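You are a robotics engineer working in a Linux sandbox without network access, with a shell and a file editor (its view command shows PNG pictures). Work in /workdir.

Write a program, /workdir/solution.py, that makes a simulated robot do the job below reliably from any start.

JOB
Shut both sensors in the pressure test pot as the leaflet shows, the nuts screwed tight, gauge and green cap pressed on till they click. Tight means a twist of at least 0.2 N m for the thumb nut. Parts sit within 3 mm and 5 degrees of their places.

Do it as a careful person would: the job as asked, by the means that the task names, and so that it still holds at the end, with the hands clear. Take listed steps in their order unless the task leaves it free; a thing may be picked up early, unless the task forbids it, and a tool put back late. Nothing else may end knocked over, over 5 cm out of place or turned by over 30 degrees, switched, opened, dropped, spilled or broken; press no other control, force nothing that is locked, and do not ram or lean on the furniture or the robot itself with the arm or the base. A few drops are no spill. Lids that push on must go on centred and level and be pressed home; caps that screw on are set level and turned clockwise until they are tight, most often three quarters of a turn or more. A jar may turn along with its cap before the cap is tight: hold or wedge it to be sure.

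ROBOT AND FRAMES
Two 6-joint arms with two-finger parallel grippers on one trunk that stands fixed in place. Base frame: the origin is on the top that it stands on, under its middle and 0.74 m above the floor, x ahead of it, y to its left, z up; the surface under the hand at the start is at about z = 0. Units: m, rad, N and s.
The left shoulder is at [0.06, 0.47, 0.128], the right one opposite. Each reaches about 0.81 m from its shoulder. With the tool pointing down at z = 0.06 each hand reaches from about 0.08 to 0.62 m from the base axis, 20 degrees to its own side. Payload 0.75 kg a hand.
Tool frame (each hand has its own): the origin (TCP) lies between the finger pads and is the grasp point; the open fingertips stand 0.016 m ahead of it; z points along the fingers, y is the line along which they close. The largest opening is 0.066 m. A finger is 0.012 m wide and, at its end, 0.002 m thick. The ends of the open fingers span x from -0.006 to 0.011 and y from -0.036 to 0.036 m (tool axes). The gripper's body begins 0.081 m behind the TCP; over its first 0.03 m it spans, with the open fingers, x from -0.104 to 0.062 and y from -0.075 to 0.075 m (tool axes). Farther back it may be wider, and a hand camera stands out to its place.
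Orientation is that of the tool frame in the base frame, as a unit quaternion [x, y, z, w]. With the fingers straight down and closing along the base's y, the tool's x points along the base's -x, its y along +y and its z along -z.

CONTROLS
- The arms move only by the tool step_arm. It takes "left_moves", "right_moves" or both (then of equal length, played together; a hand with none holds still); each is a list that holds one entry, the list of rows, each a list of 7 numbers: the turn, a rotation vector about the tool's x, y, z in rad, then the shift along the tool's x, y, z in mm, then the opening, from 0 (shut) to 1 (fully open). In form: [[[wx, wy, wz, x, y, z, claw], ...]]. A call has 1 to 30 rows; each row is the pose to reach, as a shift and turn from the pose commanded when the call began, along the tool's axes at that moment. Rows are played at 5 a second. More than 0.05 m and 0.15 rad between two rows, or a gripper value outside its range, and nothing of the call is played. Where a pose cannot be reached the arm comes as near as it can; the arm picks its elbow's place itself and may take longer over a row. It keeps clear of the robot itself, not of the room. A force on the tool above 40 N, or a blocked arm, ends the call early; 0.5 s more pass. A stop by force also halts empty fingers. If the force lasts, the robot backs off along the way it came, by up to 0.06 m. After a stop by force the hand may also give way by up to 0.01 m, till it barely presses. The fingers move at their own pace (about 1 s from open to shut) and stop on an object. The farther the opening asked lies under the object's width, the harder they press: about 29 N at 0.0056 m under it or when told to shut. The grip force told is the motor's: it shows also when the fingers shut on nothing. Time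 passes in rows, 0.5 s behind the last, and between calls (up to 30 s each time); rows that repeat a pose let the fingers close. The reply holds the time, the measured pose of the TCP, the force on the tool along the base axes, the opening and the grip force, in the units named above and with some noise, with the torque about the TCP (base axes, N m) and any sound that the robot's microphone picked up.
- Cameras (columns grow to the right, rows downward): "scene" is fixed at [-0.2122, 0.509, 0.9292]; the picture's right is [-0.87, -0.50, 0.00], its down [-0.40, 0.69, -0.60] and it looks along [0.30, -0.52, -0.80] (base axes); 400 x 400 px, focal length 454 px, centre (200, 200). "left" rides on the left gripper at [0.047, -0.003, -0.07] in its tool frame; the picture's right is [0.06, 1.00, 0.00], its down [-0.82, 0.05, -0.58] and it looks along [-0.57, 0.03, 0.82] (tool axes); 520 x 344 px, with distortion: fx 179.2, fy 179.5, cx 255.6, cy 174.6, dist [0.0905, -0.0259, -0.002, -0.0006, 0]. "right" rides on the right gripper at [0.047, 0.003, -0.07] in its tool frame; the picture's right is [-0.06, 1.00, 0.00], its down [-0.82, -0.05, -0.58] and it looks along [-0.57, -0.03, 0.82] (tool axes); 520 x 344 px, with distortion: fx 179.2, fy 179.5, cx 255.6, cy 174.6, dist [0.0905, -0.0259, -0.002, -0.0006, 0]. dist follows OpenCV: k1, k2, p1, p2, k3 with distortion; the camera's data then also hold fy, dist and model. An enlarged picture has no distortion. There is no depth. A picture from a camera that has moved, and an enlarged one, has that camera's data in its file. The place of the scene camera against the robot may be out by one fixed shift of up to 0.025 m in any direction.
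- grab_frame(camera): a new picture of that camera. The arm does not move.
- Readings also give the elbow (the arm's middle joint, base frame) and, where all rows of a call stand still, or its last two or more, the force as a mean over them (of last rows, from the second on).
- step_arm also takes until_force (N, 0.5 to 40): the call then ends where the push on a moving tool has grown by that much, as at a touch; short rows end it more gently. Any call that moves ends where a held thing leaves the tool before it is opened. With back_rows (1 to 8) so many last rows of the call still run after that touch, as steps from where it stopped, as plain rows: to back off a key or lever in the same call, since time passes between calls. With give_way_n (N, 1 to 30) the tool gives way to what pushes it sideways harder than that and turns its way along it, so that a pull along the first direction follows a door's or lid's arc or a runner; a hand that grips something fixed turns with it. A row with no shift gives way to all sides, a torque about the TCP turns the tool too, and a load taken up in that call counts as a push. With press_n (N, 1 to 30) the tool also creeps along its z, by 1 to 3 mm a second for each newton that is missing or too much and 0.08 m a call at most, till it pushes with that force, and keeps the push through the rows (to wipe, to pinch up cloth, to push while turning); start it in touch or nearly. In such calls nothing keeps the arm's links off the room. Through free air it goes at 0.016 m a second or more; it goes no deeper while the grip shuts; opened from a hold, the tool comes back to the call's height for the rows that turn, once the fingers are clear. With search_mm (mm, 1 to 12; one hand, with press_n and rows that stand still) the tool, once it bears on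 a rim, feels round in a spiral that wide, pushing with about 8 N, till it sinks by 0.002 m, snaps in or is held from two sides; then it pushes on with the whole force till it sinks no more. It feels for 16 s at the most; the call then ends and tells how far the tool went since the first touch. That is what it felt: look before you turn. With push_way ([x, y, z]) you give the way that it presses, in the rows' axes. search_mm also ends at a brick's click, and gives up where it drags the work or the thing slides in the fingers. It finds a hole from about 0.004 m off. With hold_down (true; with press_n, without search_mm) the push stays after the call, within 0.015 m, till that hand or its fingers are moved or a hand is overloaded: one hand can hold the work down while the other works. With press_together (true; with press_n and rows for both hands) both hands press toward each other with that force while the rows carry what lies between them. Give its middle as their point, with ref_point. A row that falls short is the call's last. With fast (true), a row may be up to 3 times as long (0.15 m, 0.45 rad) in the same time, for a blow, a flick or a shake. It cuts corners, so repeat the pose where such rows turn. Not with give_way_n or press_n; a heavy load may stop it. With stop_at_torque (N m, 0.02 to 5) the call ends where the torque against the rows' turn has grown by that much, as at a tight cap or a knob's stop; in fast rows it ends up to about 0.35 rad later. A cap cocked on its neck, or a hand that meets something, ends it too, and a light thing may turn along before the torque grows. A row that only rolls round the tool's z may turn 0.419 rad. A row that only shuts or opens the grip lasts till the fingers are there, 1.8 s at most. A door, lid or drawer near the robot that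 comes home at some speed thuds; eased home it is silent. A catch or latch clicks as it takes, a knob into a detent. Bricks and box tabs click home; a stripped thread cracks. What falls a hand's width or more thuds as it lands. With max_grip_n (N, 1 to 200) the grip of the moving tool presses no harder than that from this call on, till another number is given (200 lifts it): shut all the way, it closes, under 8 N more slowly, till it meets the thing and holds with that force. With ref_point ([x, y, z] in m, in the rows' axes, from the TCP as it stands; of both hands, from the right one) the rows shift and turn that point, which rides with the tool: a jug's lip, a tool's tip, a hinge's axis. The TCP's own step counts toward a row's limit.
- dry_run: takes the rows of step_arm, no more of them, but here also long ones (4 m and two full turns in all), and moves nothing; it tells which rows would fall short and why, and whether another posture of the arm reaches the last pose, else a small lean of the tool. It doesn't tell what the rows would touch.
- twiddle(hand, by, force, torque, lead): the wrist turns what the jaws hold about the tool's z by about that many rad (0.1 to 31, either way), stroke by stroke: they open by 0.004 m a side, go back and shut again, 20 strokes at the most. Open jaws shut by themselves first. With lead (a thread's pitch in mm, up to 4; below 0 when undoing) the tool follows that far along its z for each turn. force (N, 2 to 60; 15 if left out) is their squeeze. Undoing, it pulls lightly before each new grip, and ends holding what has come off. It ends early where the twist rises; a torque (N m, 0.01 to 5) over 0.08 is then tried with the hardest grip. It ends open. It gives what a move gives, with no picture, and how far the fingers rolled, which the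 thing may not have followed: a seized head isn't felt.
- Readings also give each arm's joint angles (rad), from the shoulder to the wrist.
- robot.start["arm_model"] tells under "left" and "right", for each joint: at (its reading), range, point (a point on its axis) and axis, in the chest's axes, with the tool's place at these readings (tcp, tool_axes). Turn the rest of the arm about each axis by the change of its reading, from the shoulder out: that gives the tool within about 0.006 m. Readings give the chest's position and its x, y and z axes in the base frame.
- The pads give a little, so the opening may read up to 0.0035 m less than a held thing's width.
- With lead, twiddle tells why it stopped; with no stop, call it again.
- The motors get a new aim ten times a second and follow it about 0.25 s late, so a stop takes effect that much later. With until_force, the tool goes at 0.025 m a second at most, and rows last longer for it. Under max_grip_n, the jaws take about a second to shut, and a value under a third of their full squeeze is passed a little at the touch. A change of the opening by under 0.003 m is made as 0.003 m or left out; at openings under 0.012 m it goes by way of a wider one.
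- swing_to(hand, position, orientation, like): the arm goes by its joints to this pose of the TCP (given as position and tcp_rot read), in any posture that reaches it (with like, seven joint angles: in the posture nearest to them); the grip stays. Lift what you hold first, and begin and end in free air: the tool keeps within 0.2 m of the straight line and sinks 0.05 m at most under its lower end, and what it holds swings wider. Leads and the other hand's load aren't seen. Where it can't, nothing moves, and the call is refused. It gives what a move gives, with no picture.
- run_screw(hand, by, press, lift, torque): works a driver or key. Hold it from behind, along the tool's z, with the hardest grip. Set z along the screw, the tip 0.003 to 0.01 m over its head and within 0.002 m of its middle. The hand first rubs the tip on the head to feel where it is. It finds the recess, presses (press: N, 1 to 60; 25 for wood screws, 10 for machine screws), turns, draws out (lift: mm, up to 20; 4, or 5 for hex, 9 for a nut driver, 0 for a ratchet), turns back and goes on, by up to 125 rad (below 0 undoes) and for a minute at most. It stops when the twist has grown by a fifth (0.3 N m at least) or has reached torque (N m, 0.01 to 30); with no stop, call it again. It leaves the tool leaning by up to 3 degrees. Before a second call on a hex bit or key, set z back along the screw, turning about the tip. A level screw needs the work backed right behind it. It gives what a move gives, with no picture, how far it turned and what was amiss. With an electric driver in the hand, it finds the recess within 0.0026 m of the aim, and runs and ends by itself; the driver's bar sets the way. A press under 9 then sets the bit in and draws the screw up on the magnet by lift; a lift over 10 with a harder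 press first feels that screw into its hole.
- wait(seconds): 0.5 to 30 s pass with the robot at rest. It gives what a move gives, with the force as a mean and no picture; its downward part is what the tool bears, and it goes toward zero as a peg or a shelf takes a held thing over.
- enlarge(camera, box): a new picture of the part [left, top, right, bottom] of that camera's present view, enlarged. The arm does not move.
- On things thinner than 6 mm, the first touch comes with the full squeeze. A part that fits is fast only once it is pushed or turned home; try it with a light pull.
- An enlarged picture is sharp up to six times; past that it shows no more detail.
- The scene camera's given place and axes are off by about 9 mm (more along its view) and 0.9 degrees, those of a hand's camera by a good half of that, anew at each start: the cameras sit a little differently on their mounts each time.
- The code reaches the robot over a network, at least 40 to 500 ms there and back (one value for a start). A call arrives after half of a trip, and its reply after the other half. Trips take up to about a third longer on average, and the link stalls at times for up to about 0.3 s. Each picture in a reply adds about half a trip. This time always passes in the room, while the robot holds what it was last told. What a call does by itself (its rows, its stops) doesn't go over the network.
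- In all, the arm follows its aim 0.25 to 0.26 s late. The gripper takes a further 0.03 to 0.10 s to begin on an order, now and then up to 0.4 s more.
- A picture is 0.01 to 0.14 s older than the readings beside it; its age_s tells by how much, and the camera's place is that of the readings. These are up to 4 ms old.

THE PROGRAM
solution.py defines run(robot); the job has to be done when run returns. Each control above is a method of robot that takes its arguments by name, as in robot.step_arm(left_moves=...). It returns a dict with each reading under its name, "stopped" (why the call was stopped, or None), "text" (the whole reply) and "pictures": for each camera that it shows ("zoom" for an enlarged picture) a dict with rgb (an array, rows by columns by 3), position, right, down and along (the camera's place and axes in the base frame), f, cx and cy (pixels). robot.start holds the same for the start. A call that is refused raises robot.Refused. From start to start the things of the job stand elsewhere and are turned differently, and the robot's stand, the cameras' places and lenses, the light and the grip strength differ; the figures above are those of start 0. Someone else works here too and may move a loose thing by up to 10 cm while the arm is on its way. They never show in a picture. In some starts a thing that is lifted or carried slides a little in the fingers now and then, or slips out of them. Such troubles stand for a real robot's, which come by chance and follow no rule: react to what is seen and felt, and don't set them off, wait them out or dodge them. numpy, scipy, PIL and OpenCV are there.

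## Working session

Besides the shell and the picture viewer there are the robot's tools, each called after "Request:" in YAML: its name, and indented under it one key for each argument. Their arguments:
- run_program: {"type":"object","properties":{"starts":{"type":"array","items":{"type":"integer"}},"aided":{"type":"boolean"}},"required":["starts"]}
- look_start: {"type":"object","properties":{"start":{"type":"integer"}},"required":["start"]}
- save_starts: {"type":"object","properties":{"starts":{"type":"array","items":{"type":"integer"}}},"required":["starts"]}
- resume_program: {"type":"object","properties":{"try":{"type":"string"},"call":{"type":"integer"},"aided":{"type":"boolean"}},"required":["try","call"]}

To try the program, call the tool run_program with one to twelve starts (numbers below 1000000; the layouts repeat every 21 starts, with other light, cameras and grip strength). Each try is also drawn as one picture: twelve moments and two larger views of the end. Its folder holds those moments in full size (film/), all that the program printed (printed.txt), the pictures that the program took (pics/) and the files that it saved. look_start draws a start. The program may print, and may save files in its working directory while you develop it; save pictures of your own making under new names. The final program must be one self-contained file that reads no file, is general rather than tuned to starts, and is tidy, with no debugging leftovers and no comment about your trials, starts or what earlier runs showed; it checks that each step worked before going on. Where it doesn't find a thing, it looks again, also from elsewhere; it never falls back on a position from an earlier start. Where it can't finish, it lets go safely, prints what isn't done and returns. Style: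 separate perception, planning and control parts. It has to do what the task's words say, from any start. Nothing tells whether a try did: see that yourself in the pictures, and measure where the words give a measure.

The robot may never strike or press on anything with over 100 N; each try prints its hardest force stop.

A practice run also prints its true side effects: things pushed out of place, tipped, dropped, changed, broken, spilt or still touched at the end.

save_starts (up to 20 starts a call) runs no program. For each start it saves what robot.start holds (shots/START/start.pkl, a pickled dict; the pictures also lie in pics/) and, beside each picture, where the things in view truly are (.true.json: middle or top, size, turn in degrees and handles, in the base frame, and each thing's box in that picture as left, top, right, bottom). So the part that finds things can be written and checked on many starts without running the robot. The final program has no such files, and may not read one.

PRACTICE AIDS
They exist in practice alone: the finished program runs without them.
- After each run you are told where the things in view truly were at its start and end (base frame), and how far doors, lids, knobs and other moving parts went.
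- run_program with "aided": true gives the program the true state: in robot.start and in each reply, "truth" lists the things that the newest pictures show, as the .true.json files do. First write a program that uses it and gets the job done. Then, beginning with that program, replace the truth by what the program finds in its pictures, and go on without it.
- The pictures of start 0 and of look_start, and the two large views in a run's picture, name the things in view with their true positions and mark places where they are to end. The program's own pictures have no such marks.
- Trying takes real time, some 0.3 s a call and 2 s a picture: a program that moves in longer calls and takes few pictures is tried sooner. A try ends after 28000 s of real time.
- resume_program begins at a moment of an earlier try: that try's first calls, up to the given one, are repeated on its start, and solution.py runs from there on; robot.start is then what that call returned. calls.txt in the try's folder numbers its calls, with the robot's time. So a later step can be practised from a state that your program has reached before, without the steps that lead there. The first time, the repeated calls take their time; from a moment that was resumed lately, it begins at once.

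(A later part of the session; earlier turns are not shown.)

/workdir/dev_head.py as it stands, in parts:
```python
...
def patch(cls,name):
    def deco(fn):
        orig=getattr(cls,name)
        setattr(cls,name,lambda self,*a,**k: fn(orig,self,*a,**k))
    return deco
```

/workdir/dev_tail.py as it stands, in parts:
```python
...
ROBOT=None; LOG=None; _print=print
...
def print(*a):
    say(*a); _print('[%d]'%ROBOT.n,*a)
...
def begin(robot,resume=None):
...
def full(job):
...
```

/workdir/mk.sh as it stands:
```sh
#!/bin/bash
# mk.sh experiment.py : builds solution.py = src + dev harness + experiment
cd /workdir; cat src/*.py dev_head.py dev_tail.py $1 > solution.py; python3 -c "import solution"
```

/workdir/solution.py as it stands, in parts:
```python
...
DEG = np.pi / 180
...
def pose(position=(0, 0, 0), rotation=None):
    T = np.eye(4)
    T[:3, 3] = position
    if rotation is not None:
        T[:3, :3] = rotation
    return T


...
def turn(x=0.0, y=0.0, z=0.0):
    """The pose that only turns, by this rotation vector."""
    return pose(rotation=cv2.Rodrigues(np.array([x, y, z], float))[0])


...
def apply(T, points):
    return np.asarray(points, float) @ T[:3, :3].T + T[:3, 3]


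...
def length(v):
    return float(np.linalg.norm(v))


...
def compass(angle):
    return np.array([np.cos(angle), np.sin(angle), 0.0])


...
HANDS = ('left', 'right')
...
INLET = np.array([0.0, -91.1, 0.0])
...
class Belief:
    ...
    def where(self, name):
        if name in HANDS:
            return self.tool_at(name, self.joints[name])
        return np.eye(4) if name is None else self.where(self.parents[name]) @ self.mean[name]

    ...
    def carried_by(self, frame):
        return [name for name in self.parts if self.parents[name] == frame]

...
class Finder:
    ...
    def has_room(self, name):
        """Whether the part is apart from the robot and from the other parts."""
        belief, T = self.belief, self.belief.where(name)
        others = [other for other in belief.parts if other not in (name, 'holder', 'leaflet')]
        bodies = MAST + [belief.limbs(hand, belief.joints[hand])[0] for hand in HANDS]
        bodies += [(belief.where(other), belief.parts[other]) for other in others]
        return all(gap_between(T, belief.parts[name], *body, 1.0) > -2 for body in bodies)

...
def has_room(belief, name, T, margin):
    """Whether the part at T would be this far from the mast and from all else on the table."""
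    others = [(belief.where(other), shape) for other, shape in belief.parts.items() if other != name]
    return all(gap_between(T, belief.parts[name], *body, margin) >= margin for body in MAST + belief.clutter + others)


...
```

View /workdir/v/b.png

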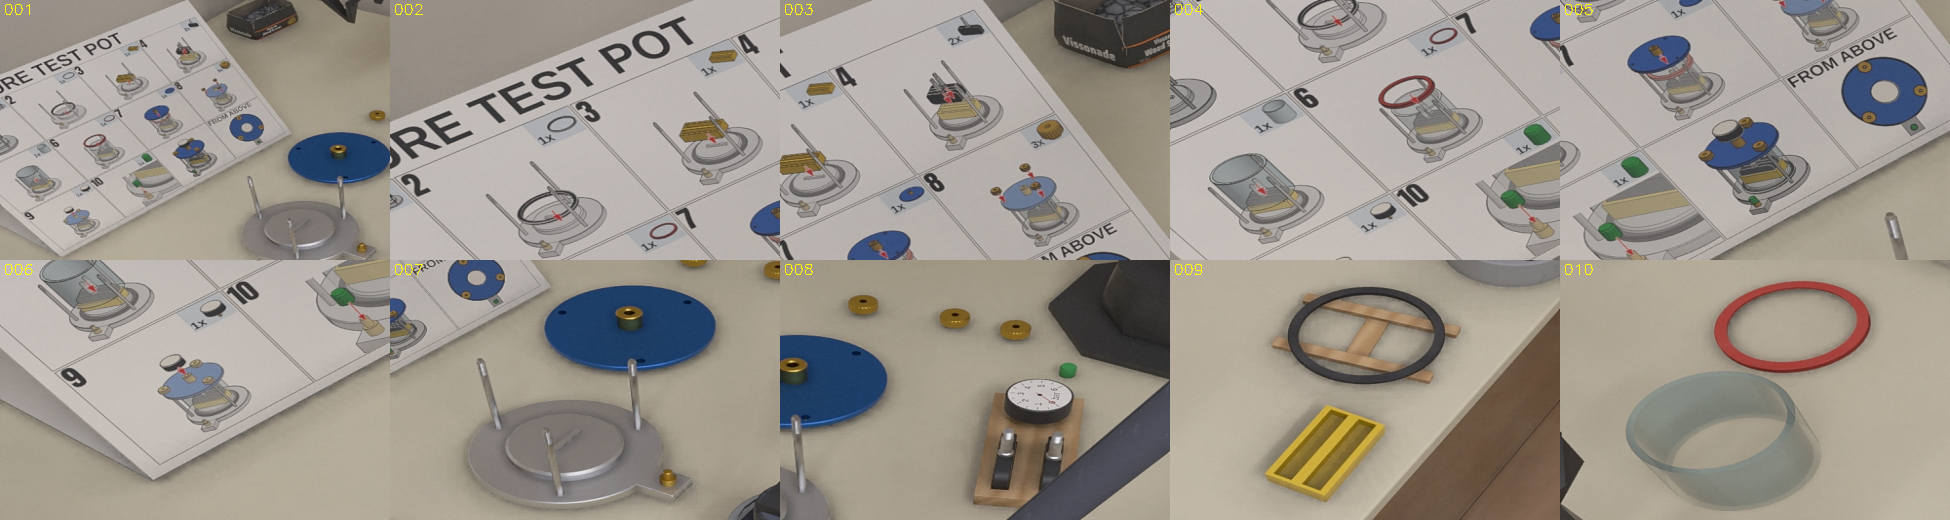

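View /workdir/v/a.png

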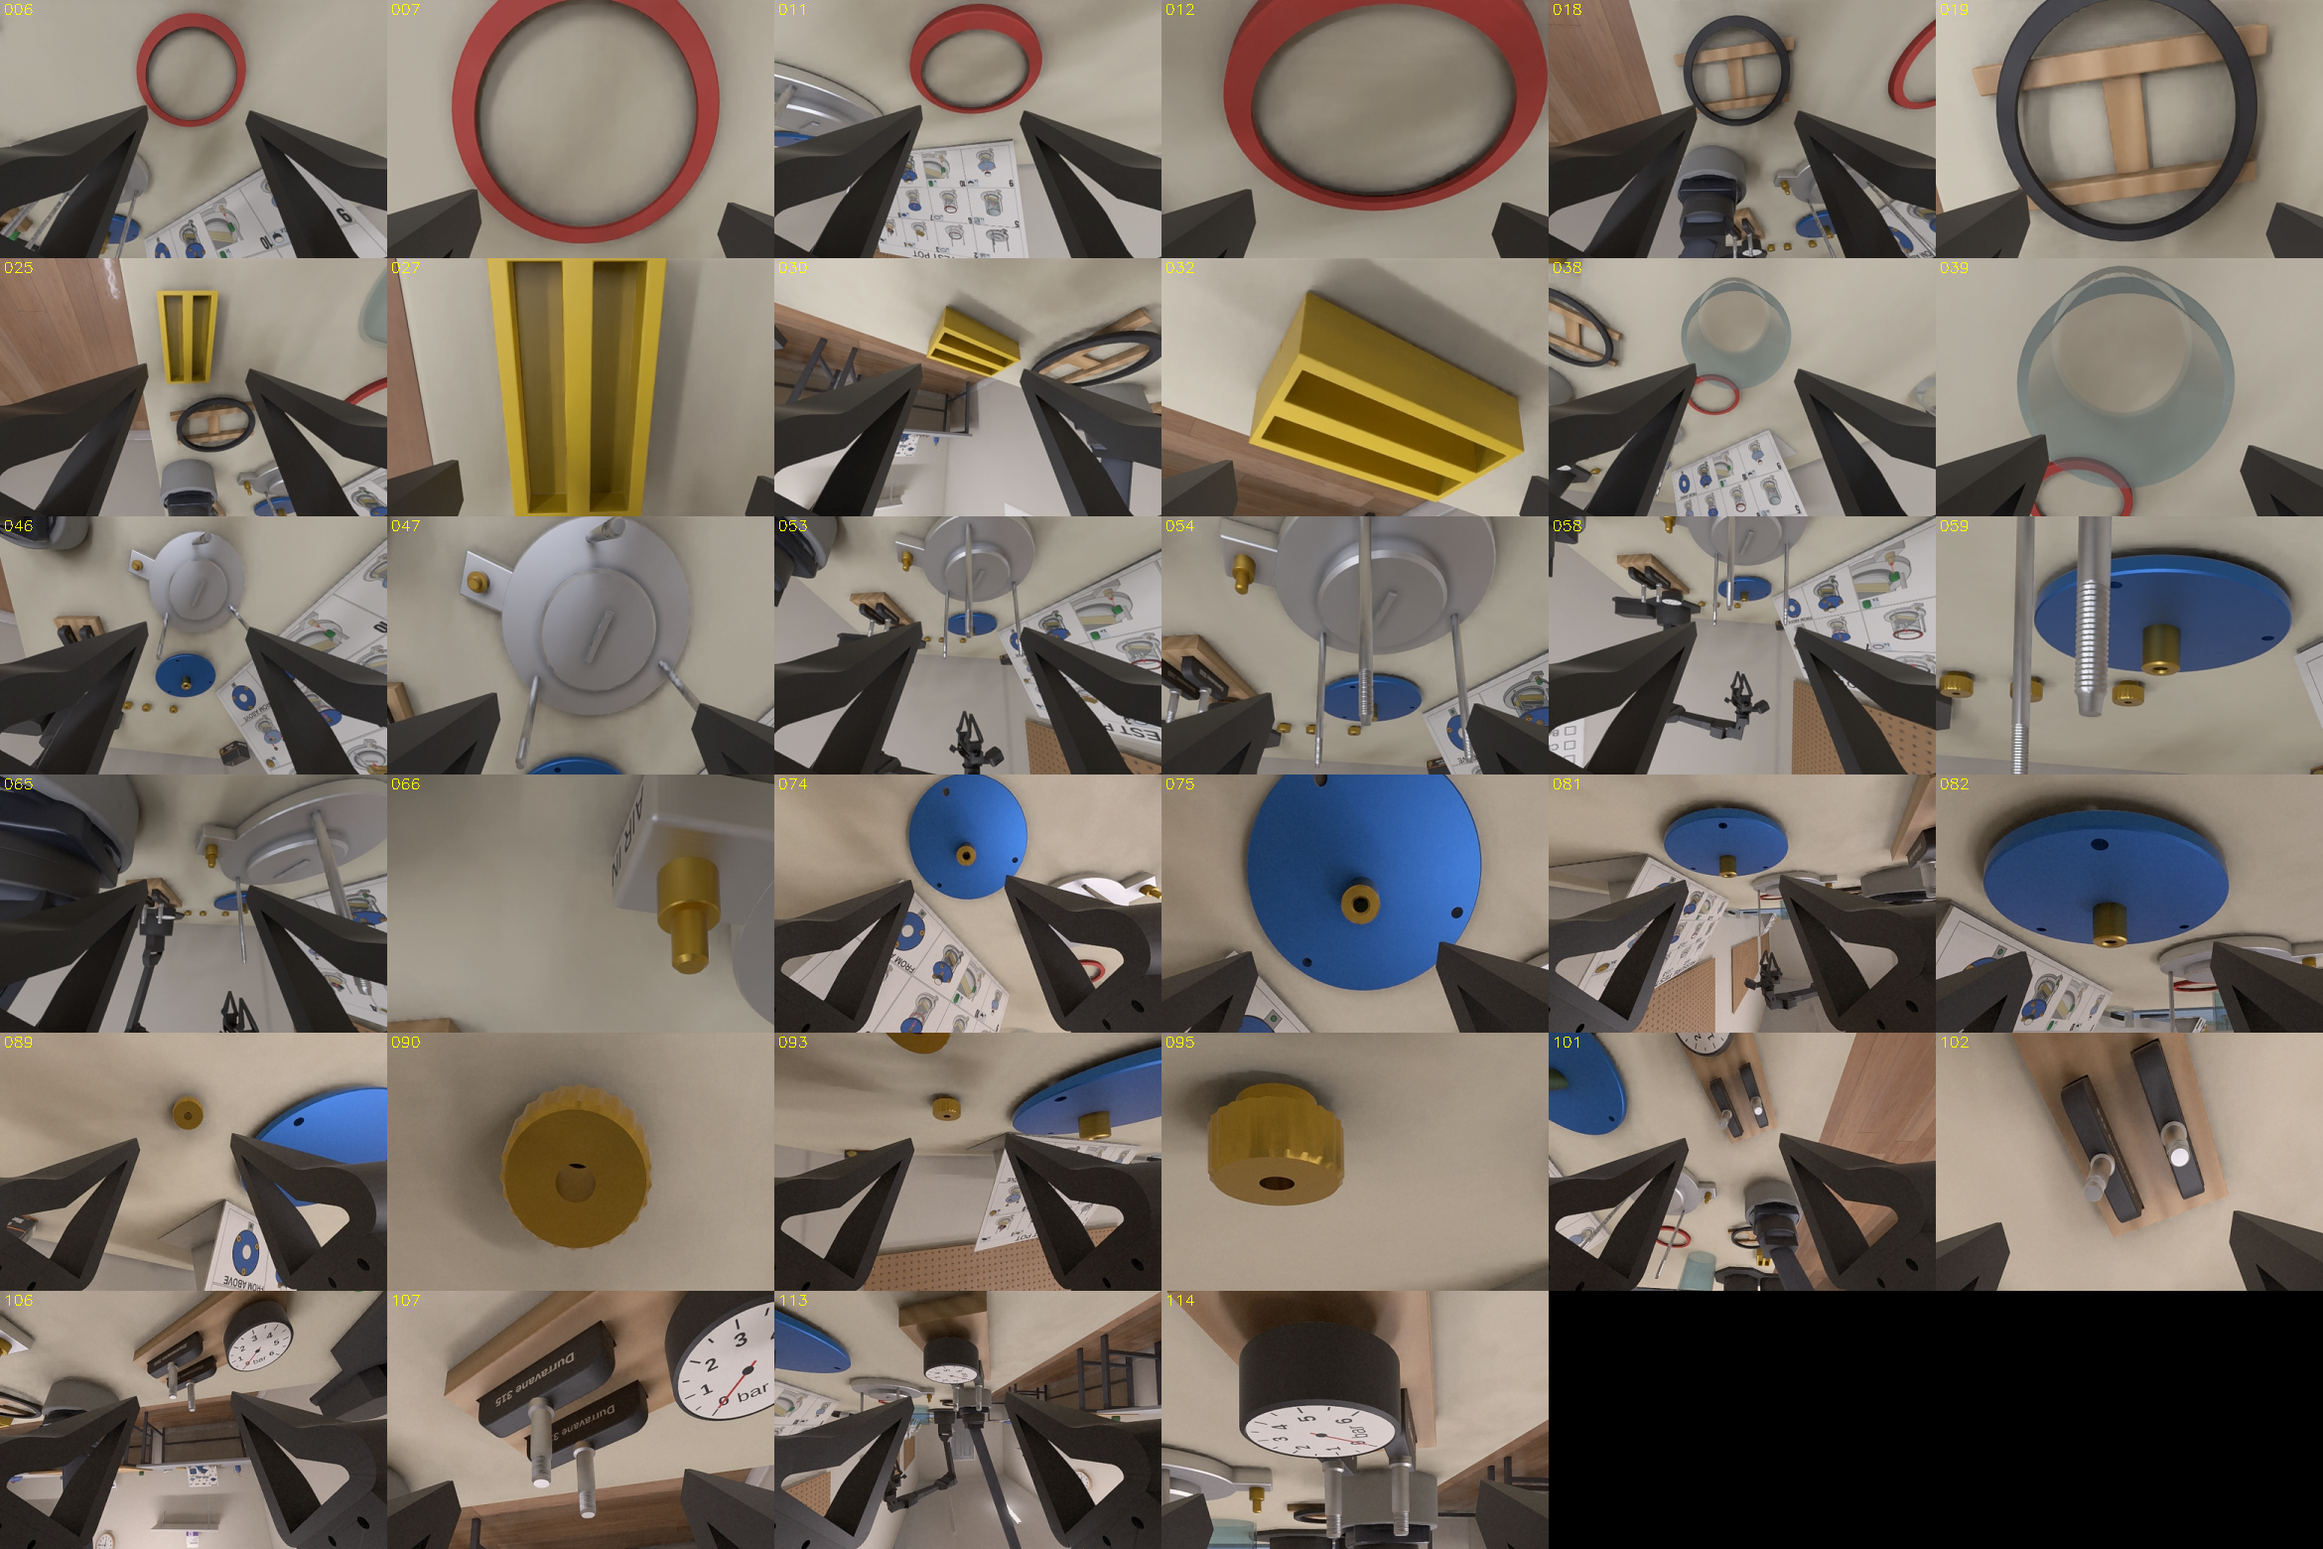

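```bash
cd /workdir; cat e22.py dev_head.py dev_tail.py x.py
```

```text
def inject(job,names,lo,hi):
    """practice only: each of these parts is let go once on its way to the pot"""
    rng=np.random.default_rng(int(abs(ROBOT.start['right_position'][0]*1e5+ROBOT.start['left_position'][1]*1e5))); left=set(names)
    @patch(Job,'carry_over')
    def _(orig,self,arm,name):
        if name not in left: return orig(self,arm,name)
        left.discard(name); B=self.belief; seat=SEATS[name]
        goal=arm.joints_for(self.aim(name,self.places[name],seat.rise),afresh=True)
        way=Room(B,arm.hand).route(goal,arm.width)
        got=[]; arm.follow=lambda path,free=True:(got.extend(path),True)[1]; arm.travel(way); del arm.follow
        d=np.array([length((B.tool_at(arm.hand,q)[:3,3]-arm.tool[:3,3])[:2]) for q in got]); k=max(1,int(np.argmax(d>=rng.uniform(lo,hi)*d.max())))
        arm.follow(got[:k]); at=B.where(name)
        arm.opening=min(OPEN,HANDLING[kind_of(name)].width+6); arm.play([q+arm.lead(q) for q in got[k:k+2]] or [arm.joints]); arm.set_opening(0.0)
        raise Trouble('INJECTED %s at %s'%(name,at[:3,3].round()))
def run(robot):
    job=begin(robot); inject(job,['lower seal','cradle','barrel','upper seal','lid','cap'],0.05,0.6); full(job)


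# ---------------------------------------------------------------- dev harness (not part of the final program)
import pickle, time, os, traceback
np.set_printoptions(precision=2,suppress=True,linewidth=170)
DM=np.array([1/DEG]*3+[1]*3)
TN={'test pot base':'base','lower seal':'lower seal','upper seal':'upper seal','sensor cradle':'cradle','clear barrel':'barrel','pot lid':'lid','thumb nut':'nut','pressure gauge':'gauge','inlet cap':'cap','finished sensor':'sensor','sensor holder':'holder','leaflet':'leaflet'}
def truth_pose(t):
    c=np.array(t['centre'])*1000
    T=shift(c[0],c[1],t['foot_top_z'][0]*1000)@turn(z=t['yaw']*DEG)
    return T@shift(y=15) if TN[t['name']]=='base' else T
class Logged:
    def __init__(s,robot,n=0):
        s._r=robot; s.t=0; s.start=robot.start; s.n=n; s.log=[]; s.truth=list(robot.start.get('truth') or []); s.last=s.truth; s.Refused=robot.Refused
    def __getattr__(s,k):
        f=getattr(s._r,k)
        def call(**kw):
            s.n+=1
            r=f(**kw); s.t=r.get('t',s.t)
            if r.get('truth'): s.truth+=r['truth']; s.last=r['truth']
            q=dict(r); q['pictures']={c:{a:b for a,b in p.items() if a!='rgb'} for c,p in (r.get('pictures') or {}).items()}
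            s.log.append((s.n,k,kw,q))
            if r.get('stopped') and 'torque grew' not in r['stopped']: print('STOPPED',r['stopped'][:110])
            if r.get('heard'): say('HEARD',r['heard'])
            return r
        return call
def patch(cls,name):
    def deco(fn):
        orig=getattr(cls,name)
        setattr(cls,name,lambda self,*a,**k: fn(orig,self,*a,**k))
    return deco

# ---------------------------------------------------------------- dev reporting
ROBOT=None; LOG=None; _print=print
def say(*a):
    _print('[%d|%.0fs]'%(ROBOT.n,ROBOT.t),*a,file=LOG,flush=True)
def print(*a):
    say(*a); _print('[%d]'%ROBOT.n,*a)
def truth_for(B,name):
    c=[t for t in ROBOT.last if TN.get(t['name'])==kind_of(name)]
    if not c: return {}
    mid=apply(B.where(name),SHAPES[kind_of(name)].middle)
    t=min(c,key=lambda t:length(np.array(t['centre'])*1000-mid))
    return {k:v for k,v in t.items() if k in('centre','tilt','yaw','foot_top_z')}
FITS=[]
@patch(Eyes,'good')
def _(orig,self,fit):
    ok=orig(self,fit); FITS.append((fit,ok)); return ok
def show_fits(tag,names):
    last={f.name:(f,ok) for f,ok in FITS}
    say(tag,' '.join('%s%s:%d/%.2f/%.0f'%('' if ok else '!',n,f.count,f.share,f.surprise) for n,(f,ok) in last.items() if n in names or (f.count>=20 and not ok and f.share<0.3)))
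    if FITS:
        im=np.clip(FITS[0][0].view.colour,0,255).astype(np.uint8)
        for n,(f,ok) in last.items():
            if hasattr(f,'outline'):
                for p,a in zip(f.outline.pixels,f.agreeing): cv2.circle(im,tuple(np.round(p*16).astype(int)),14,((0,255,0) if ok else (255,255,0)) if a else (255,0,255),-1,cv2.LINE_AA,4)
        cv2.imwrite('fit_%03d.jpg'%ROBOT.n,im[...,::-1])
@patch(Eyes,'look')
def _(orig,self,camera,*names):
    FITS.clear(); seen=orig(self,camera,*names); show_fits('  look '+camera,names); return seen
@patch(Finder,'take_stock')
def _(orig,self,view,*a):
    FITS.clear(); orig(self,view,*a); show_fits('  stock '+view.camera,()); say('  votes',{n:v for n,v in self.votes.items() if n in self.belief.parts})
@patch(Arm,'settle')
def _(orig,self,T,within,*a,**k):
    n=ROBOT.n; r=orig(self,T,within,*a,**k); o,an=self.miss(T)
    if not r: say('  settle',within,r,'tries',ROBOT.n-n,o,'%.2f deg'%(an/DEG))
    return r
@patch(Arm,'approach')
def _(orig,self,T,beyond=0.0,free=True,way=UP):
    r=orig(self,T,beyond,free,way)
    if beyond:
        for n in self.belief.carried_by(self.hand): say('  peck',n,JOB.offset(n),'F',self.reply[self.hand+'_contact_force'])
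    return r
@patch(Arm,'push')
def _(orig,self,T,force,point):
    r=orig(self,T,force,point); o,an=self.miss(T)
    say('  push',force,[JOB.offset(n) for n in self.belief.carried_by(self.hand)],'miss',o,'%.2f deg'%(an/DEG),'F',self.reply[self.hand+'_contact_force'],self.heard); return r
@patch(Job,'pick')
def _(orig,self,name,plan,seat):
    hand,grasp,place=plan; T=self.belief.where(name)@grasp
    say('pick',name,hand,'at',T[:3,3],'lean %.0f'%((np.pi-tilt_of(T))/DEG),'to',place[:3,3])
    arm=orig(self,name,plan,seat)
    say('held: width %.1f'%arm.width,'vs plan',step_of(grasp@self.belief.mean[name])*DM); return arm
@patch(Job,'tamp')
def _(orig,self,name):
    print('tamp',name,self.offset(name),'%.1f'%(tilt_of(self.belief.between('base',name))/DEG)); orig(self,name); say('tamped',self.offset(name))
@patch(Job,'inspect')
def _(orig,self,arm,name):
    B=self.belief; before=B.between('base',name)
    try: orig(self,arm,name)
    finally: say('inspect',name,self.offset(name),'tilt %.2f'%(tilt_of(B.between('base',name))/DEG),'change',step_of(inverse(before)@B.between('base',name))*DM)
@patch(Job,'release')
def _(orig,self,arm,name,*a):
    say('release',name,name!='base' and self.offset(name),'F',arm.reply[arm.hand+'_contact_force']); return orig(self,arm,name,*a)
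@patch(Job,'stroke')
def _(orig,self,arm,name,low,angle,*a,**k):
    k0=len(ROBOT.log); B=self.belief; b0=B.where('base')
    try: return orig(self,arm,name,low,angle,*a,**k)
    finally:
        rs=[r for n,kind,kw,r in ROBOT.log[k0:] if 'stop_at_torque' in kw]
        if rs: r=rs[-1]; say('stroke',name,arm.hand,'low %.1f by %.2f turned %.2f'%(low,angle,arm.chain.handed*r[arm.hand+'_joint angles'][6]-low),'w %.1f'%(r[arm.hand+'_gripper_width']*1e3),'Tz',r[arm.hand+'_ft_torque'][2],'stop' if r['stopped'] else '','gap %.2f'%self.gap_under(name),'pot',(step_of(inverse(b0)@B.where('base'))*DM)[2:5],'lid tilt %.1f'%(tilt_of(B.between('base','lid'))/DEG))
@patch(Job,'attempt')
def _(orig,self,step,name):
    B=self.belief; checkpoint(self,'%02d'%len(self.steps)); say('=====',self.steps[0][0])
    try: orig(self,step,name)
    finally:
        finish(self,False)
        if name=='base': say('DONE? base',B.where(name)[:3,3],truth_for(B,name))
        elif name in B.parts: say('DONE?',name,self.offset(name),'tilt %.1f'%(tilt_of(B.between('base',name))/DEG),'yaw %.1f'%(bearing(B.between('base',name)[:3,0])/DEG),'truth',truth_for(B,name))
@patch(Finder,'review')
def _(orig,self,views):
    r=orig(self,views); say('review %.2f'%r); return r
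@patch(Job,'get_bearings')
def _(orig,self):
    if self.finder is None:
        orig(self); report(self)
def report(job):
    B=job.belief; out=[]
    for n in B.parts:
        c=[truth_pose(t) for t in ROBOT.truth[::-1] if TN.get(t['name'])==kind_of(n)]
        if c: out.append('%s %s'%(n,np.round((B.where(n)-min(c,key=lambda T:length(T[:3,3]-B.where(n)[:3,3])))[:3,3],0)))
    say('errors',' '.join(out))
    for h in HANDS: say('  ',h,B.mean[h+' joints']/DEG,'cam',step_of(inverse(B.mounts[h])@B.mean[h+' camera'])*DM,'fr',job.arms[h].friction.state.T[0]*1e3,job.arms[h].friction.state.T[1])
def checkpoint(job,tag):
    B=job.belief
    st=dict(n=ROBOT.n,belief={k:v for k,v in B.__dict__.items() if k not in('chains','parts','cache','clutter')},clutter=[T for T,_ in B.clutter],parts=list(B.parts),start={k:v for k,v in FIRST.items()},
            arms={h:dict(command=a.command,opening=a.opening,fs=a.friction.state,fc=a.friction.cov) for h,a in job.arms.items()},
            extra={k:v for k,v in job.__dict__.items() if k not in('belief','eyes','arms','robot','finder','steps')},left=len(job.steps),votes=job.finder.votes,tables=job.finder.tables)
    pickle.dump(st,open('cp_%s.pkl'%tag.replace(' ','_'),'wb')); say('CHECKPOINT',tag)
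def begin(robot,resume=None):
    global ROBOT,FIRST,LOG,JOB
    LOG=open('log.txt','w'); ROBOT=Logged(robot); FIRST=robot.start
    if not resume:
        JOB=Job(ROBOT); return JOB
    st=pickle.load(open(resume,'rb')); FIRST=ROBOT.start=st['start']; ROBOT.n=st['n']
    JOB=job=Job(ROBOT); B=job.belief; B.__dict__.update(st['belief']); B.parts={n:SHAPES[kind_of(n)] for n in st['parts']}; job.__dict__.update(st['extra']); B.clutter=[(T,SEAL_REST) for T in st.get('clutter',[])]
    job.finder=Finder(B,job.eyes); job.finder.votes=st.get('votes') or {n:3 for n in B.parts}; job.steps=job.steps[-st.get('left',0):]; job.finder.tables=st.get('tables',{})
    for h,a in job.arms.items():
        d=st['arms'][h]; a.command,a.opening,a.friction.state,a.friction.cov=d['command'],d['opening'],d['fs'],d['fc']
    return job
@patch(Job,'recover')
def _(orig,self,name,variant):
    say('recover',name,'believed',self.belief.where(name)[:3,3],self.belief.parents[name],'truth',[(t['centre'],t['tilt']) for t in ROBOT.last if TN.get(t['name'])==kind_of(name)]); orig(self,name,variant)
@patch(Finder,'identify')
def _(orig,self,name,views,point):
    ok=orig(self,name,views,point); T=self.belief.where(name)
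    say('identify',name,ok,len(views),'lead',point,'at',apply(T,SHAPES[kind_of(name)].middle),'tilt %.0f'%(tilt_of(T)/DEG),'yaw %.0f'%(bearing(T[:3,0])/DEG),'good',self.votes[name],'truth',[(t['centre'],t['tilt']) for t in ROBOT.last if TN.get(t['name'])==kind_of(name)]); return ok
@patch(Job,'set_aside')
def _(orig,self,arm,name):
    orig(self,arm,name); T=self.belief.where(name); say('set aside',name,apply(T,SHAPES[kind_of(name)].middle),'tilt %.0f'%(tilt_of(T)/DEG),truth_for(self.belief,name))
def finish(job,rep=True):
    if rep: report(job)
    pickle.dump(ROBOT.log,open('log.pkl','wb'))
def full(job):
    try:
        try: job.do()
        except Exception as t: print('Giving up:',repr(t)); say(traceback.format_exc())
        job.retire()
        print('Not done: %d steps from %s'%(len(job.steps),job.steps[0][0]) if job.steps else 'The pot is shut.')
    except Exception: print(traceback.format_exc()[-400:]); say(traceback.format_exc())
    finish(job)
def run(robot): full(begin(robot))
```

```bash
cd /workdir && cat src/d_finder.py
```

```text
# ======================================================================
# Perception: finding parts on the table by their colour and footprint.
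# ======================================================================

# Each colour's range against the table: lightness, red against green, blue against green.
COLOURS = {
    'table': ((-0.5, -0.035, -0.05), (0.4, 0.04, 0.04)),
    'grey': ((-0.65, -0.09, 0.055), (1, 0.02, 0.25)),
    'white': ((0.02, -0.09, 0.055), (1, 0.02, 0.25)),
    'black': ((-3, -0.12, -0.1), (-0.62, 0.13, 0.28)),
    'red': ((-2, 0.5, -0.25), (0.5, 2, 0.3)),
    'blue': ((-2, -2, 0.35), (0.6, -0.25, 2)),
    'green': ((-2, -2, -2), (0.4, -0.25, -0.1)),
    'yellow': ((-2, -0.05, -2), (0.8, 0.4, -0.3)),
    'glass': ((-0.8, -0.33, 0.0), (0.3, -0.055, 0.17)),
    'wood': ((-1.1, 0.08, -0.3), (0.3, 0.27, 0.0)),
    'sheen': ((-0.65, -0.12, 0.1), (-0.33, 0.03, 0.3)),
    'pitch': ((-3, -0.2, -0.2), (-1.2, 0.25, 0.3)),
}


class Hue:
    """The colours that some skins may show; `sure` is how much it tells against such a skin if none shows."""

    def __init__(self, skins, colours, sure=1.0):
        self.skins, self.colours, self.sure = skins, colours, sure

    def covers(self, skin_numbers, *more):
        return np.isin(skin_numbers, [SKIN_NUMBER[skin] for skin in (*self.skins, *more)])


HUES = [Hue(['black'], ['black', 'sheen', 'pitch']), Hue(['white', 'steel', 'steel top'], ['grey'], 0.3),
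        Hue(['yellow', 'yellow top', 'brass'], ['yellow']), Hue(['glass'], ['glass'], 0.4),
        *[Hue([colour], [colour]) for colour in ('red', 'blue', 'green')]]


def hues_of(shape):
    return [hue for hue in HUES if any(solid.skin in hue.skins for solid in shape.solids)]


class Footprint:
    """How a part looks from above: a patch of colour at a height, with none of it beyond `margin`.

    `size` is a ring's two radii, or a rectangle's two sides if it has `yaws`. Its
    `marks` are spots of a skin that tell how it is turned. It is sought up to `slant` from straight down."""

    CELL = 2.5

    def __init__(self, colour, height, size, margin, yaws=0, marks=None, slant=50):
        self.colour, self.height, self.marks, self.slant = colour, height, marks, slant
        self.yaws = np.arange(max(yaws, 1)) * np.pi / max(yaws, 1)
        extent = int(((np.hypot(*size) / 2 if yaws else size[1]) + margin + 12) / self.CELL)
        x, y = np.meshgrid(*[np.arange(-extent, extent + 1) * self.CELL] * 2)
        self.stencils = []
        for yaw in self.yaws:
            if yaws:
                beyond = np.maximum(np.abs(x * np.cos(yaw) + y * np.sin(yaw)) - size[0] / 2,
                                    np.abs(y * np.cos(yaw) - x * np.sin(yaw)) - size[1] / 2)
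            else:
                beyond = np.maximum(np.hypot(x, y) - size[1], size[0] - np.hypot(x, y))
            masks = beyond <= 0, (beyond > margin) & (beyond < margin + 9)
            self.stencils.append([(mask / mask.sum()).astype(np.float32) for mask in masks])


FOOTPRINTS = {
    'base': Footprint('grey', 14, (-1, 72), 5, marks=('brass', [INLET + 20 * UP])),
    'lid': Footprint('blue', 13, (16, 71), 5, marks=('hole', [rod + 13.2 * UP for rod in RODS])),
    'barrel': Footprint('glass', 45, (38, 54), 26),
    'upper seal': Footprint('red', 6, (45.5, 54), 4),
    'lower seal': Footprint('black', 12, (45.5, 52.5), 4),
    'cradle': Footprint('yellow', 14, (74, 42), 6, yaws=18),
    'gauge': Footprint('white', 48, (-1, 21), 3, slant=42),
    'sensor': Footprint('black', 27, (62, 12), 6, yaws=18, slant=35),
    'nut': Footprint('yellow', 10, (4, 12), 6, slant=42),
    'cap': Footprint('green', 9, (-1, 6), 6, slant=42),
}
FEET = {'lower seal': 9.0, 'gauge': 5.0, 'sensor': 4.0}
STOCK = ['base', 'lid', 'upper seal', 'lower seal', 'cradle', 'barrel', 'gauge', 'sensor 1', 'sensor 2',
         'nut 1', 'nut 2', 'nut 3', 'cap']


class Overlook:
    """What a picture shows of the table. Unless it is a whole one, the table's tone has to be given."""

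    RANGE = 420.0
    COARSE = 4

    def __init__(self, belief, view, table=None):
        self.view, self.camera = view, belief.where(view.frame)
        self.height = self.camera[2, 3]
        tone = view.tone[::self.COARSE, ::self.COARSE]
        rows, columns = np.indices(tone.shape[:2])
        rays = view.rays(np.c_[columns.ravel(), rows.ravel()] * float(self.COARSE))
        depth, skins, _ = cast(belief.blockers(), self.camera, rays)
        rays = rays @ self.camera[:3, :3].T
        ground = self.camera[:3, 3] - rays * self.height / np.minimum(rays[:, 2:], -1e-3)
        near = np.isinf(depth) & (np.abs(ground[:, :2] - (180, 0)) < (200, 420)).all(axis=1)
        self.table, self.skins = table, skins.reshape(rows.shape)
        if table is None:
            self.table = np.median(tone.reshape(-1, 3)[near if near.sum() > 200 else np.isinf(depth)], axis=0)
        tops = np.where(np.isinf(depth), 0, self.height + rays[:, 2] * np.minimum(depth, 1e4))
        tops = cv2.dilate(tops.reshape(rows.shape).astype(np.float32), np.ones((3, 3)))
        self.tops = cv2.resize(tops, tuple(view.size), interpolation=cv2.INTER_NEAREST)

    def mask(self, *colours):
        tone = self.view.tone - self.table
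        return np.any([np.all((tone > low) & (tone < high), axis=2) for low, high in map(COLOURS.get, colours)], axis=0)

    def stray(self, hue):
        """Where the picture has this hue though nothing known accounts for it."""
        known = cv2.dilate(hue.covers(self.skins, 'robot', 'paper').astype(np.uint8), np.ones((2, 2)))
        known = cv2.resize(known, tuple(self.view.size), interpolation=cv2.INTER_NEAREST)
        return self.mask(*hue.colours) & (known == 0)

    def leads(self, shape):
        """The points at which stray patches of a shape's colours, and of about its size, are seen."""
        stray = np.any([self.stray(hue) for hue in hues_of(shape)], axis=0).astype(np.uint8)
        count, labels, stats, middles = cv2.connectedComponentsWithStats(
            cv2.morphologyEx(stray, cv2.MORPH_OPEN, np.ones((2, 2))))
        rays = self.view.rays(middles) @ self.camera[:3, :3].T
        for label in range(1, count):
            area = stats[label, cv2.CC_STAT_AREA]
            if area >= 12 and rays[label, 2] < -0.3:
                height = np.median(self.tops[labels == label]) + min(shape.high - shape.low) / 2
                depth = (height - self.height) / rays[label, 2]
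                point = self.camera[:3, 3] + depth * rays[label]
                if 0.12 < area * (depth / self.view.f / shape.radius) ** 2 < 5 and self.is_steep(point, 55):
                    yield point

    def read(self, image, points):
        """The image at these points, and whether nothing known hides them."""
        local = apply(inverse(self.camera), points)
        pixels = self.view.pixels(local)
        shown = (local[..., 2] > 20) & self.view.holds(pixels, 1) & (sample(self.tops, pixels) <= points[..., 2] + 1)
        return sample(image.astype(np.float32), pixels) * shown, shown.astype(np.float32)

    def is_steep(self, points, slant):
        """Whether these points are seen within `slant` degrees of straight down."""
        return np.linalg.norm(points[..., :2] - self.camera[:2, 3], axis=-1) < np.tan(slant * DEG) * self.height

    def candidates(self, footprint, foot):
        """The poses at which the picture best matches a footprint, with their scores."""
        steps = np.arange(-self.RANGE, self.RANGE, footprint.CELL)
        x, y = np.meshgrid(steps, steps)
        points = np.dstack([x + self.camera[0, 3], y + self.camera[1, 3], np.full_like(x, footprint.height)])
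        coloured, shown = self.read(self.mask(footprint.colour), points)
        ground = self.read(self.mask('table', 'wood') if foot else self.mask('table'), points)[0]
        scores = []
        for patch, border in footprint.stencils:
            inside, seen, outside, bare, rim = (
                cv2.filter2D(image, -1, stencil, borderType=cv2.BORDER_CONSTANT) for image, stencil in
                ((coloured, patch), (shown, patch), (coloured, border), (ground, border), (shown, border)))
            scores.append((inside / np.maximum(seen, 0.7) - outside / np.maximum(rim, 0.3))
                          * (rim > 0.4) * (bare > 0.45 * rim))
        best = np.max(scores, axis=0) * self.is_steep(points, footprint.slant)
        peaks = np.argwhere((best > 0.35) & (best == cv2.dilate(best, np.ones((9, 9)))))
        found = [(best[i, j], pose((*points[i, j, :2], foot))
                  @ turn(z=footprint.yaws[np.argmax([score[i, j] for score in scores])])) for i, j in peaks]
        return sorted(found, key=lambda candidate: -candidate[0])[:5]

    def mark_votes(self, poses, skin, spots):
        """How well a part's spots fall where the picture shows that skin, for each of these poses."""
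        strength = (self.view.tone - self.table) @ SKIN_WEIGHTS[SKIN_NUMBER[skin], :3]
        pixels = self.view.pixels(np.array([apply(inverse(self.camera) @ T, spots) for T in poses]))
        shown = self.view.holds(pixels) & (sample(self.tops, pixels) <= 1)
        values = sample(cv2.GaussianBlur(strength, (0, 0), 0.8), pixels)
        if shown.mean() < 0.4:
            return np.zeros(len(poses))
        return ((values - np.median(values[shown])) * shown).sum(axis=1) / len(spots)

    def leaflet_votes(self, poses):
        """How well the leaflet's white face, with table around it, fits each of these poses."""
        face = [(x, -97 + 131 * up, 265 * up) for x in np.linspace(-195, 195, 7) for up in (0.05, 0.3, 0.6, 0.9)]
        around = [(x, -115, 0) for x in np.linspace(-195, 195, 7)]
        around += [(x, -97 + 131 * up, 265 * up) for x in (-228, 228) for up in (0.05, 0.2, 0.4, 0.6)]
        points = np.einsum('nij,kj->nki', poses[:, :3, :3], face + around) + poses[:, None, :3, 3]
        white, table, free = self.mask('grey'), self.mask('table'), self.tops < 1
        images = (1.5 * white - 1.5 * table - 0.5) * free, (1.2 * table - 0.8 * white) * free
        return np.concatenate([self.read(images[0], some[:, :len(face)])[0].sum(axis=1)
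                               + self.read(images[1], some[:, len(face):])[0].sum(axis=1)
                               for some in np.array_split(points, len(points) // 20000 + 1)])


def turned_to_marks(overlooks, T, skin, spots):
    """The pose turned so that the spots fall where the pictures show that skin best, or None."""
    poses = [T @ turn(z=angle) for angle in np.radians(np.arange(0, 360, 1.5))]
    votes = np.sum([overlook.mark_votes(poses, skin, spots) for overlook in overlooks], axis=0)
    return poses[np.argmax(votes)] if votes.max() > 0.2 else None


class Silhouettes:
    """Compares a shape, turned any way, with the stray colours that some pictures show near a point."""

    def __init__(self, overlooks, shape, centre, slack):
        self.overlooks, self.shape, self.centre = overlooks, shape, centre
        cell = max(shape.radius, slack) / 12
        half, reach = int(1.5 * shape.radius / cell), int(slack / cell)
        self.offsets = np.mgrid[(slice(-reach, reach + 1),) * 3].reshape(3, 2 * reach + 1, -1).T * cell
        margin = 2 * reach + 1
        steps = np.arange(-half - margin, half + margin + 1) * cell
        plane = centre + np.dstack([*np.meshgrid(steps, steps), np.zeros((len(steps), len(steps)))])
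        self.rays, self.spots, self.evidence = [], [], []
        for overlook in overlooks:
            sight = unit(overlook.camera[:3, 3] - centre)
            local = apply(inverse(overlook.camera), plane[margin:-margin, margin:-margin])
            self.rays.append(local / local[..., 2:])
            self.spots.append((self.offsets - self.offsets[..., 2:] * sight / sight[2])[..., :2] / cell + half + margin)
            weight = sight[2] * (cell / shape.radius) ** 2 / len(overlooks)
            signs = {hue: overlook.stray(hue) - hue.sure * ~overlook.mask(*hue.colours) for hue in hues_of(shape)}
            blur = 0.4 * cell * overlook.view.f / local[..., 2].mean()
            self.evidence.append({hue: weight * overlook.read(cv2.GaussianBlur(sign, (0, 0), blur), plane)[0]
                                  for hue, sign in signs.items()})

    def match(self, attitude):
        """The best score for the shape turned this way, and its pose: rather low, but not below the table."""
        T = pose(self.centre) @ attitude @ pose(-self.shape.middle)
        heights = apply(T, self.shape.points)[:, 2].min() + self.offsets[..., 2]
        scores = 0.02 * np.minimum(heights + 4, 0) - 0.0005 * (heights - heights.min())
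        for overlook, rays, spots, evidence in zip(self.overlooks, self.rays, self.spots, self.evidence):
            skins = cast([(T, self.shape)], overlook.camera, rays.reshape(-1, 3))[1].reshape(rays.shape[:2])
            for hue, image in evidence.items():
                stencil = hue.covers(skins).astype(np.float32)
                scores = scores + sample(cv2.filter2D(image.astype(np.float32), -1, stencil), spots)
        return scores.max(), pose(self.offsets.reshape(-1, 3)[np.argmax(scores)]) @ T

    def ranked(self, attitudes):
        return sorted(map(self.match, attitudes), key=lambda match: -match[0])


def attitudes_of(name, count):
    """The ways in which a part may lie, with `count` of them to half a turn."""
    steepest = count if kind_of(name) in ('nut', 'cap', 'gauge', 'cradle') else count // 2
    rolls = range(count if kind_of(name) in ('sensor', 'cradle') else 1)
    return [turn(z=way) @ turn(x=tilt) @ turn(z=roll * np.pi / count)
            for tilt in np.arange(steepest + 1) * np.pi / count for roll in rolls
            for way in np.linspace(0, 2 * np.pi, max(1, round(2 * count * np.sin(tilt))), endpoint=False)]


class Finder:
    """Enters parts into the belief when they are first seen, and drops those that other views deny."""

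    VAGUE = 12.0

    def __init__(self, belief, eyes):
        self.belief, self.eyes = belief, eyes
        self.votes, self.tables = {}, {}
        self.first_doubts = belief.cov.copy()

    def missing(self, names=STOCK):
        return [name for name in names if name not in self.belief.parts or self.votes[name] < 2]

    def distrust(self, name):
        """From now on the part counts as missing until it is seen again."""
        self.votes[name] = min(self.votes.get(name, 0), 1)
        self.eyes.denied.discard(name)

    def fit_in_turn(self, view, names, near=False):
        """Fits these parts one after the other. Gives how well the picture bears them out, and the fits."""
        support, fits = 0.0, []
        for name in names:
            fit = Fit(self.belief, view, name, near=near)
            if self.eyes.good(fit):
                fit.accept()
            support += min(fit.count, 60) * (fit.share - 0.3 if self.eyes.good(fit) else min(0.0, fit.share - 0.3))
            fits.append(fit)
        return support, fits

    def fit_known(self, view):
        """Fits all known parts. While the camera's place is in doubt the first fit may mislead the others,
        so each part is tried first and the best whole is kept, if there is a good one."""
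        belief = self.belief
        known = [name for name in STOCK if name in belief.parts]
        firsts = [name for name in known if belief.doubt(view.frame, name)[3:].max() > self.VAGUE]
        if len(firsts) < 2:
            return self.fit_in_turn(view, known)[1]
        mean, cov = belief.mean, belief.cov
        outcomes = [(5.0, [], mean, cov)]
        for first in firsts:
            belief.mean, belief.cov = mean, cov.copy()
            if self.eyes.good(Fit(belief, view, first)):
                support, fits = self.fit_in_turn(view, sorted(known, key=lambda name: name != first))
                outcomes.append((support, fits, belief.mean, belief.cov))
        _, fits, belief.mean, belief.cov = max(outcomes, key=lambda outcome: outcome[0])
        return fits

    def take_stock(self, view, names=STOCK):
        """Checks the parts that are known against a whole picture, and seeks those that are not."""
        belief, overlook = self.belief, Overlook(self.belief, view)
        for fit in self.fit_known(view):
            plain = fit.count >= 20 and overlook.is_steep(belief.where(fit.name)[:3, 3], 45)
            if self.eyes.good(fit):
                self.votes[fit.name] += 1
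            elif plain and fit.share < 0.3 and fit.name in names:
                self.votes[fit.name] -= 1
                if self.votes[fit.name] <= 0:
                    del belief.parts[fit.name]
        overlook = Overlook(belief, view)
        self.tables[view.camera] = overlook.table
        for name in names:
            if name not in belief.parts and (kind_of(name) != 'sensor' or 'holder' in belief.parts):
                if self.seek(overlook, name):
                    self.votes[name] = 1
                    overlook = Overlook(belief, view)
        if 'gauge' in belief.parts and 'holder' not in belief.parts:
            self.seek_holder(overlook)

    def review(self, views):
        """Goes through the pictures again from the present estimate, as large first corrections leave errors.
        Gives the least share of the parts in plain sight that one camera's pictures bear out."""
        belief, mean, share = self.belief, dict(self.belief.mean), 0.0
        for near in (True, False, True):
            belief.cov = np.pad(self.first_doubts, (0, len(belief.cov) - len(self.first_doubts)))
            belief.mean = belief.mean if near else mean
            for name in belief.parts:
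                T, foot = belief.where(name), FEET.get(kind_of(name), 0.0)
                upright = pose((*T[:2, 3], foot if T[2, 3] > foot - 6 else 0.0)) @ turn(z=bearing(T[:3, 0]))
                belief.put(name, upright, spread((0.2, 0.2, 3), (10, 10, 0.4)))
            verdicts, names = {}, sorted(belief.parts, key=lambda name: -self.votes[name])
            for view in self.recalled(views):
                fits = self.fit_in_turn(view, names, near=True)[1] if near else self.fit_known(view)
                verdicts.setdefault(view.camera, []).extend(self.eyes.good(fit) for fit in fits if fit.count >= 25)
            share = min((np.mean(verdict) for verdict in verdicts.values() if verdict), default=0.0)
            if near and share > 0.7:
                break
        return share

    def recalled(self, views):
        """These pictures, each with the arms believed to stand as they did then."""
        belief = self.belief
        joints, openings = dict(belief.joints), belief.openings
        for view in views + [None]:
            for hand in HANDS:
                belief.move_joints(hand, (view.joints if view else joints)[hand])
            belief.openings = dict(view.openings) if view else openings
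            if view:
                yield view

    def seek(self, overlook, name):
        belief, footprint = self.belief, FOOTPRINTS[kind_of(name)]
        for _, T in overlook.candidates(footprint, FEET.get(kind_of(name), 0.0)):
            if self.try_at(overlook, name, T, footprint) and self.has_room(name):
                return self.eyes.confirm(overlook.view, name) or not belief.parts.pop(name)
            belief.parts.pop(name, None)
        return False

    def has_room(self, name):
        """Whether the part is apart from the robot and from the other parts."""
        belief, T = self.belief, self.belief.where(name)
        others = [other for other in belief.parts if other not in (name, 'holder', 'leaflet')]
        bodies = MAST + [belief.limbs(hand, belief.joints[hand])[0] for hand in HANDS]
        bodies += [(belief.where(other), belief.parts[other]) for other in others]
        return all(gap_between(T, belief.parts[name], *body, 1.0) > -2 for body in bodies)

    def try_at(self, overlook, name, T, footprint):
        """Enters the part at about T if its outline is there."""
        belief, view = self.belief, overlook.view
        doubt = spread((0.2, 0.2, 5), (30, 30, 4 if T[2, 3] else 0.4))
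        for slack in (5.0, 2.0):
            belief.put(name, T, doubt)
            cov = belief.cov.copy()
            belief.tie(view.frame, name, slack)
            fit = Fit(belief, view, name)
            T = T @ step_pose(fit.step * (0, 0, 1, 1, 1, 0))
            belief.cov = cov
            if footprint.marks and slack > 2:
                T = turned_to_marks([overlook], T, *footprint.marks)
            if T is None or fit.count < 12:
                return False
        if not self.eyes.good(fit) or (footprint.marks and fit.marked < 0.4):
            return False
        belief.put(name, T, doubt)
        belief.tie(view.frame, name, 2.0)
        return True

    def leads(self, view, name):
        """The points at which a whole picture may show a part that is missing, the likeliest first."""
        belief, shape = self.belief, SHAPES[kind_of(name)]
        self.take_stock(view, [name])
        matches = [(0.3, belief.where(name))] if belief.parts.pop(name, None) else []
        overlook = Overlook(belief, view)
        matches += [Silhouettes([overlook], shape, point, 0.6 * shape.radius).ranked(attitudes_of(name, 4))[0]
                    for point in overlook.leads(shape)]
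        return [apply(T, shape.middle) for score, T in sorted(matches, key=lambda match: -match[0]) if score > 0.13]

    def identify(self, name, views, point):
        """Enters a part in whatever pose these close pictures of a point show it; tells whether they do."""
        belief, shape, marks = self.belief, SHAPES[kind_of(name)], FOOTPRINTS[kind_of(name)].marks
        overlooks = [Overlook(belief, view, self.tables[view.camera]) for view in self.recalled(views)]
        for count, slack in ((4, 15 + 0.6 * shape.radius), (8, 0.5 * shape.radius)):
            matches = Silhouettes(overlooks, shape, point, slack).ranked(attitudes_of(name, count))
            point = apply(matches[0][1], shape.middle)
        poses = []
        for score, T in matches:
            if score > 0.75 * matches[0][0] and all(length(T[:3, :3] - other[:3, :3]) > 0.8 for other in poses):
                poses.append(T)
        mean, cov, outcomes = dict(belief.mean), belief.cov, []
        for T in poses[:8]:
            for first, doubt in enumerate((9, 7, 5, 3)):
                belief.mean, belief.cov = dict(mean), cov.copy()
                belief.put(name, T, doubt * spread(1, shape.radius / 80))
                order = views[first % len(views):] + views[:first % len(views)]
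                fits = [self.fit_in_turn(view, [name])[1][0] for view in self.recalled(order)]
                T = belief.where(name)
                turned = turned_to_marks(overlooks, T, *marks) if marks and first == 1 else None
                T = T if turned is None else turned
            support = sum(fit.count * (fit.share - 0.45) for fit in fits)
            outcomes.append((support, sum(map(self.eyes.good, fits)), belief.mean, belief.cov))
        _, good, belief.mean, belief.cov = max(outcomes, key=lambda outcome: outcome[0], default=(0, 0, mean, cov))
        self.votes[name] = good
        if good < 2:
            belief.parts.pop(name, None)
        return good >= 2

    def seek_holder(self, overlook):
        """Enters the wooden holder and the sensors, which stand in it beside the gauge."""
        belief = self.belief
        backs = [(x - 46, y, 29) for x in (-57, -47, -15, -5) for y in (-17, 17)]
        T = turned_to_marks([overlook], belief.where('gauge'), 'black', backs)
        if T is None or not overlook.is_steep(T[:3, 3], 42):
            return
        places = {'holder': shift(-46, 0, -5), 'sensor 1': shift(-77, 17, -1), 'sensor 2': shift(-77, -17, -1)}
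        for name, place in places.items():
            belief.put(name, inverse(belief.where('gauge')) @ T @ place, spread((0.2, 0.2, 3), (1.5, 3, 1)), 'gauge')
            belief.attach(name, None)
        found = all(self.eyes.confirm(overlook.view, name) for name in ('sensor 1', 'sensor 2'))
        for name in places:
            self.votes[name] = 1
            if not found:
                del belief.parts[name]

    def place_leaflet(self, views):
        """Enters the leaflet where these pictures agree that it is; the last one shows it best."""
        grid = itertools.product(np.arange(-330, 640, 25), np.arange(-300, 301, 25), np.radians(np.arange(-40, 41, 10)))
        steps = np.array([(x, y, yaw + np.copysign(np.pi / 2, 150 - x)) for x, y, yaw in grid if abs(x - 150) > 220])
        overlooks = [Overlook(self.belief, view) for view in self.recalled(views)]
        for _ in range(2):
            poses = np.array([shift(x, y) @ turn(z=yaw) for x, y, yaw in steps])
            votes = sum(overlook.leaflet_votes(poses) for overlook in overlooks)
            steps = steps[np.argmax(votes)] + list(itertools.product(
                np.arange(-24, 25, 6), np.arange(-40, 41, 10), np.radians(np.arange(-10, 11, 2))))
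        if votes.max() > 15:
            self.belief.put('leaflet', poses[np.argmax(votes)], spread((0.3, 0.3, 3), (25, 8, 1)))
            self.eyes.confirm(views[-1], 'leaflet')
```

```bash
cd /workdir && cat > e24.py <<'EOF'
def displace(B,names,rng):
    """practice only: the belief about these parts is shifted, as if somebody had moved them the other way"""
    first=names[0]; along=list(names[1:])+B.carried_by(first)+[n for h in HANDS for n in B.carried_by(h)]
    saved={n:B.parts.pop(n) for n in along if n in B.parts}
    for k in range(400):
        c=B.where(first)[:3,3]*(1,1,0); far=rng.uniform(50,100) if k<200 else rng.uniform(20,50)
        M=pose(c+far*compass(rng.uniform(0,6.28)))@turn(z=rng.uniform(-20,20)*DEG)@pose(-c)
        T=M@B.where(first)
        if has_room(B,first,T,5) and T[0,3]>0 and (first!='base' or length(apply(T,INLET)[:2])>110): break
    B.parts.update(saved)
    for n in names:
        if n in B.parts and B.parents[n] is None: B.mean[n]=M@B.mean[n]
    print('INJECTED',first,(T[:3,3]-c)[:2].round())
def inject(job):
    rng=np.random.default_rng(int(abs(ROBOT.start['right_position'][0]*1e5+ROBOT.start['left_position'][1]*1e5)))
    carries={'lower seal',['barrel','lid','nut 1','gauge'][rng.integers(4)]}; grips={'sensor 1'}
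    @patch(Job,'carry_over')
    def _(orig,self,arm,name):
        if name in carries: carries.discard(name); displace(self.belief,['base'],rng)
        return orig(self,arm,name)
    @patch(Job,'fetch')
    def _(orig,self,name):
        if name in grips: grips.discard(name); displace(self.belief,['holder','sensor 1','sensor 2','gauge'],rng)
        return orig(self,name)
def run(robot):
    job=begin(robot); inject(job); full(job)
EOF
./mk.sh e24.py
```

```text
(no output)
```

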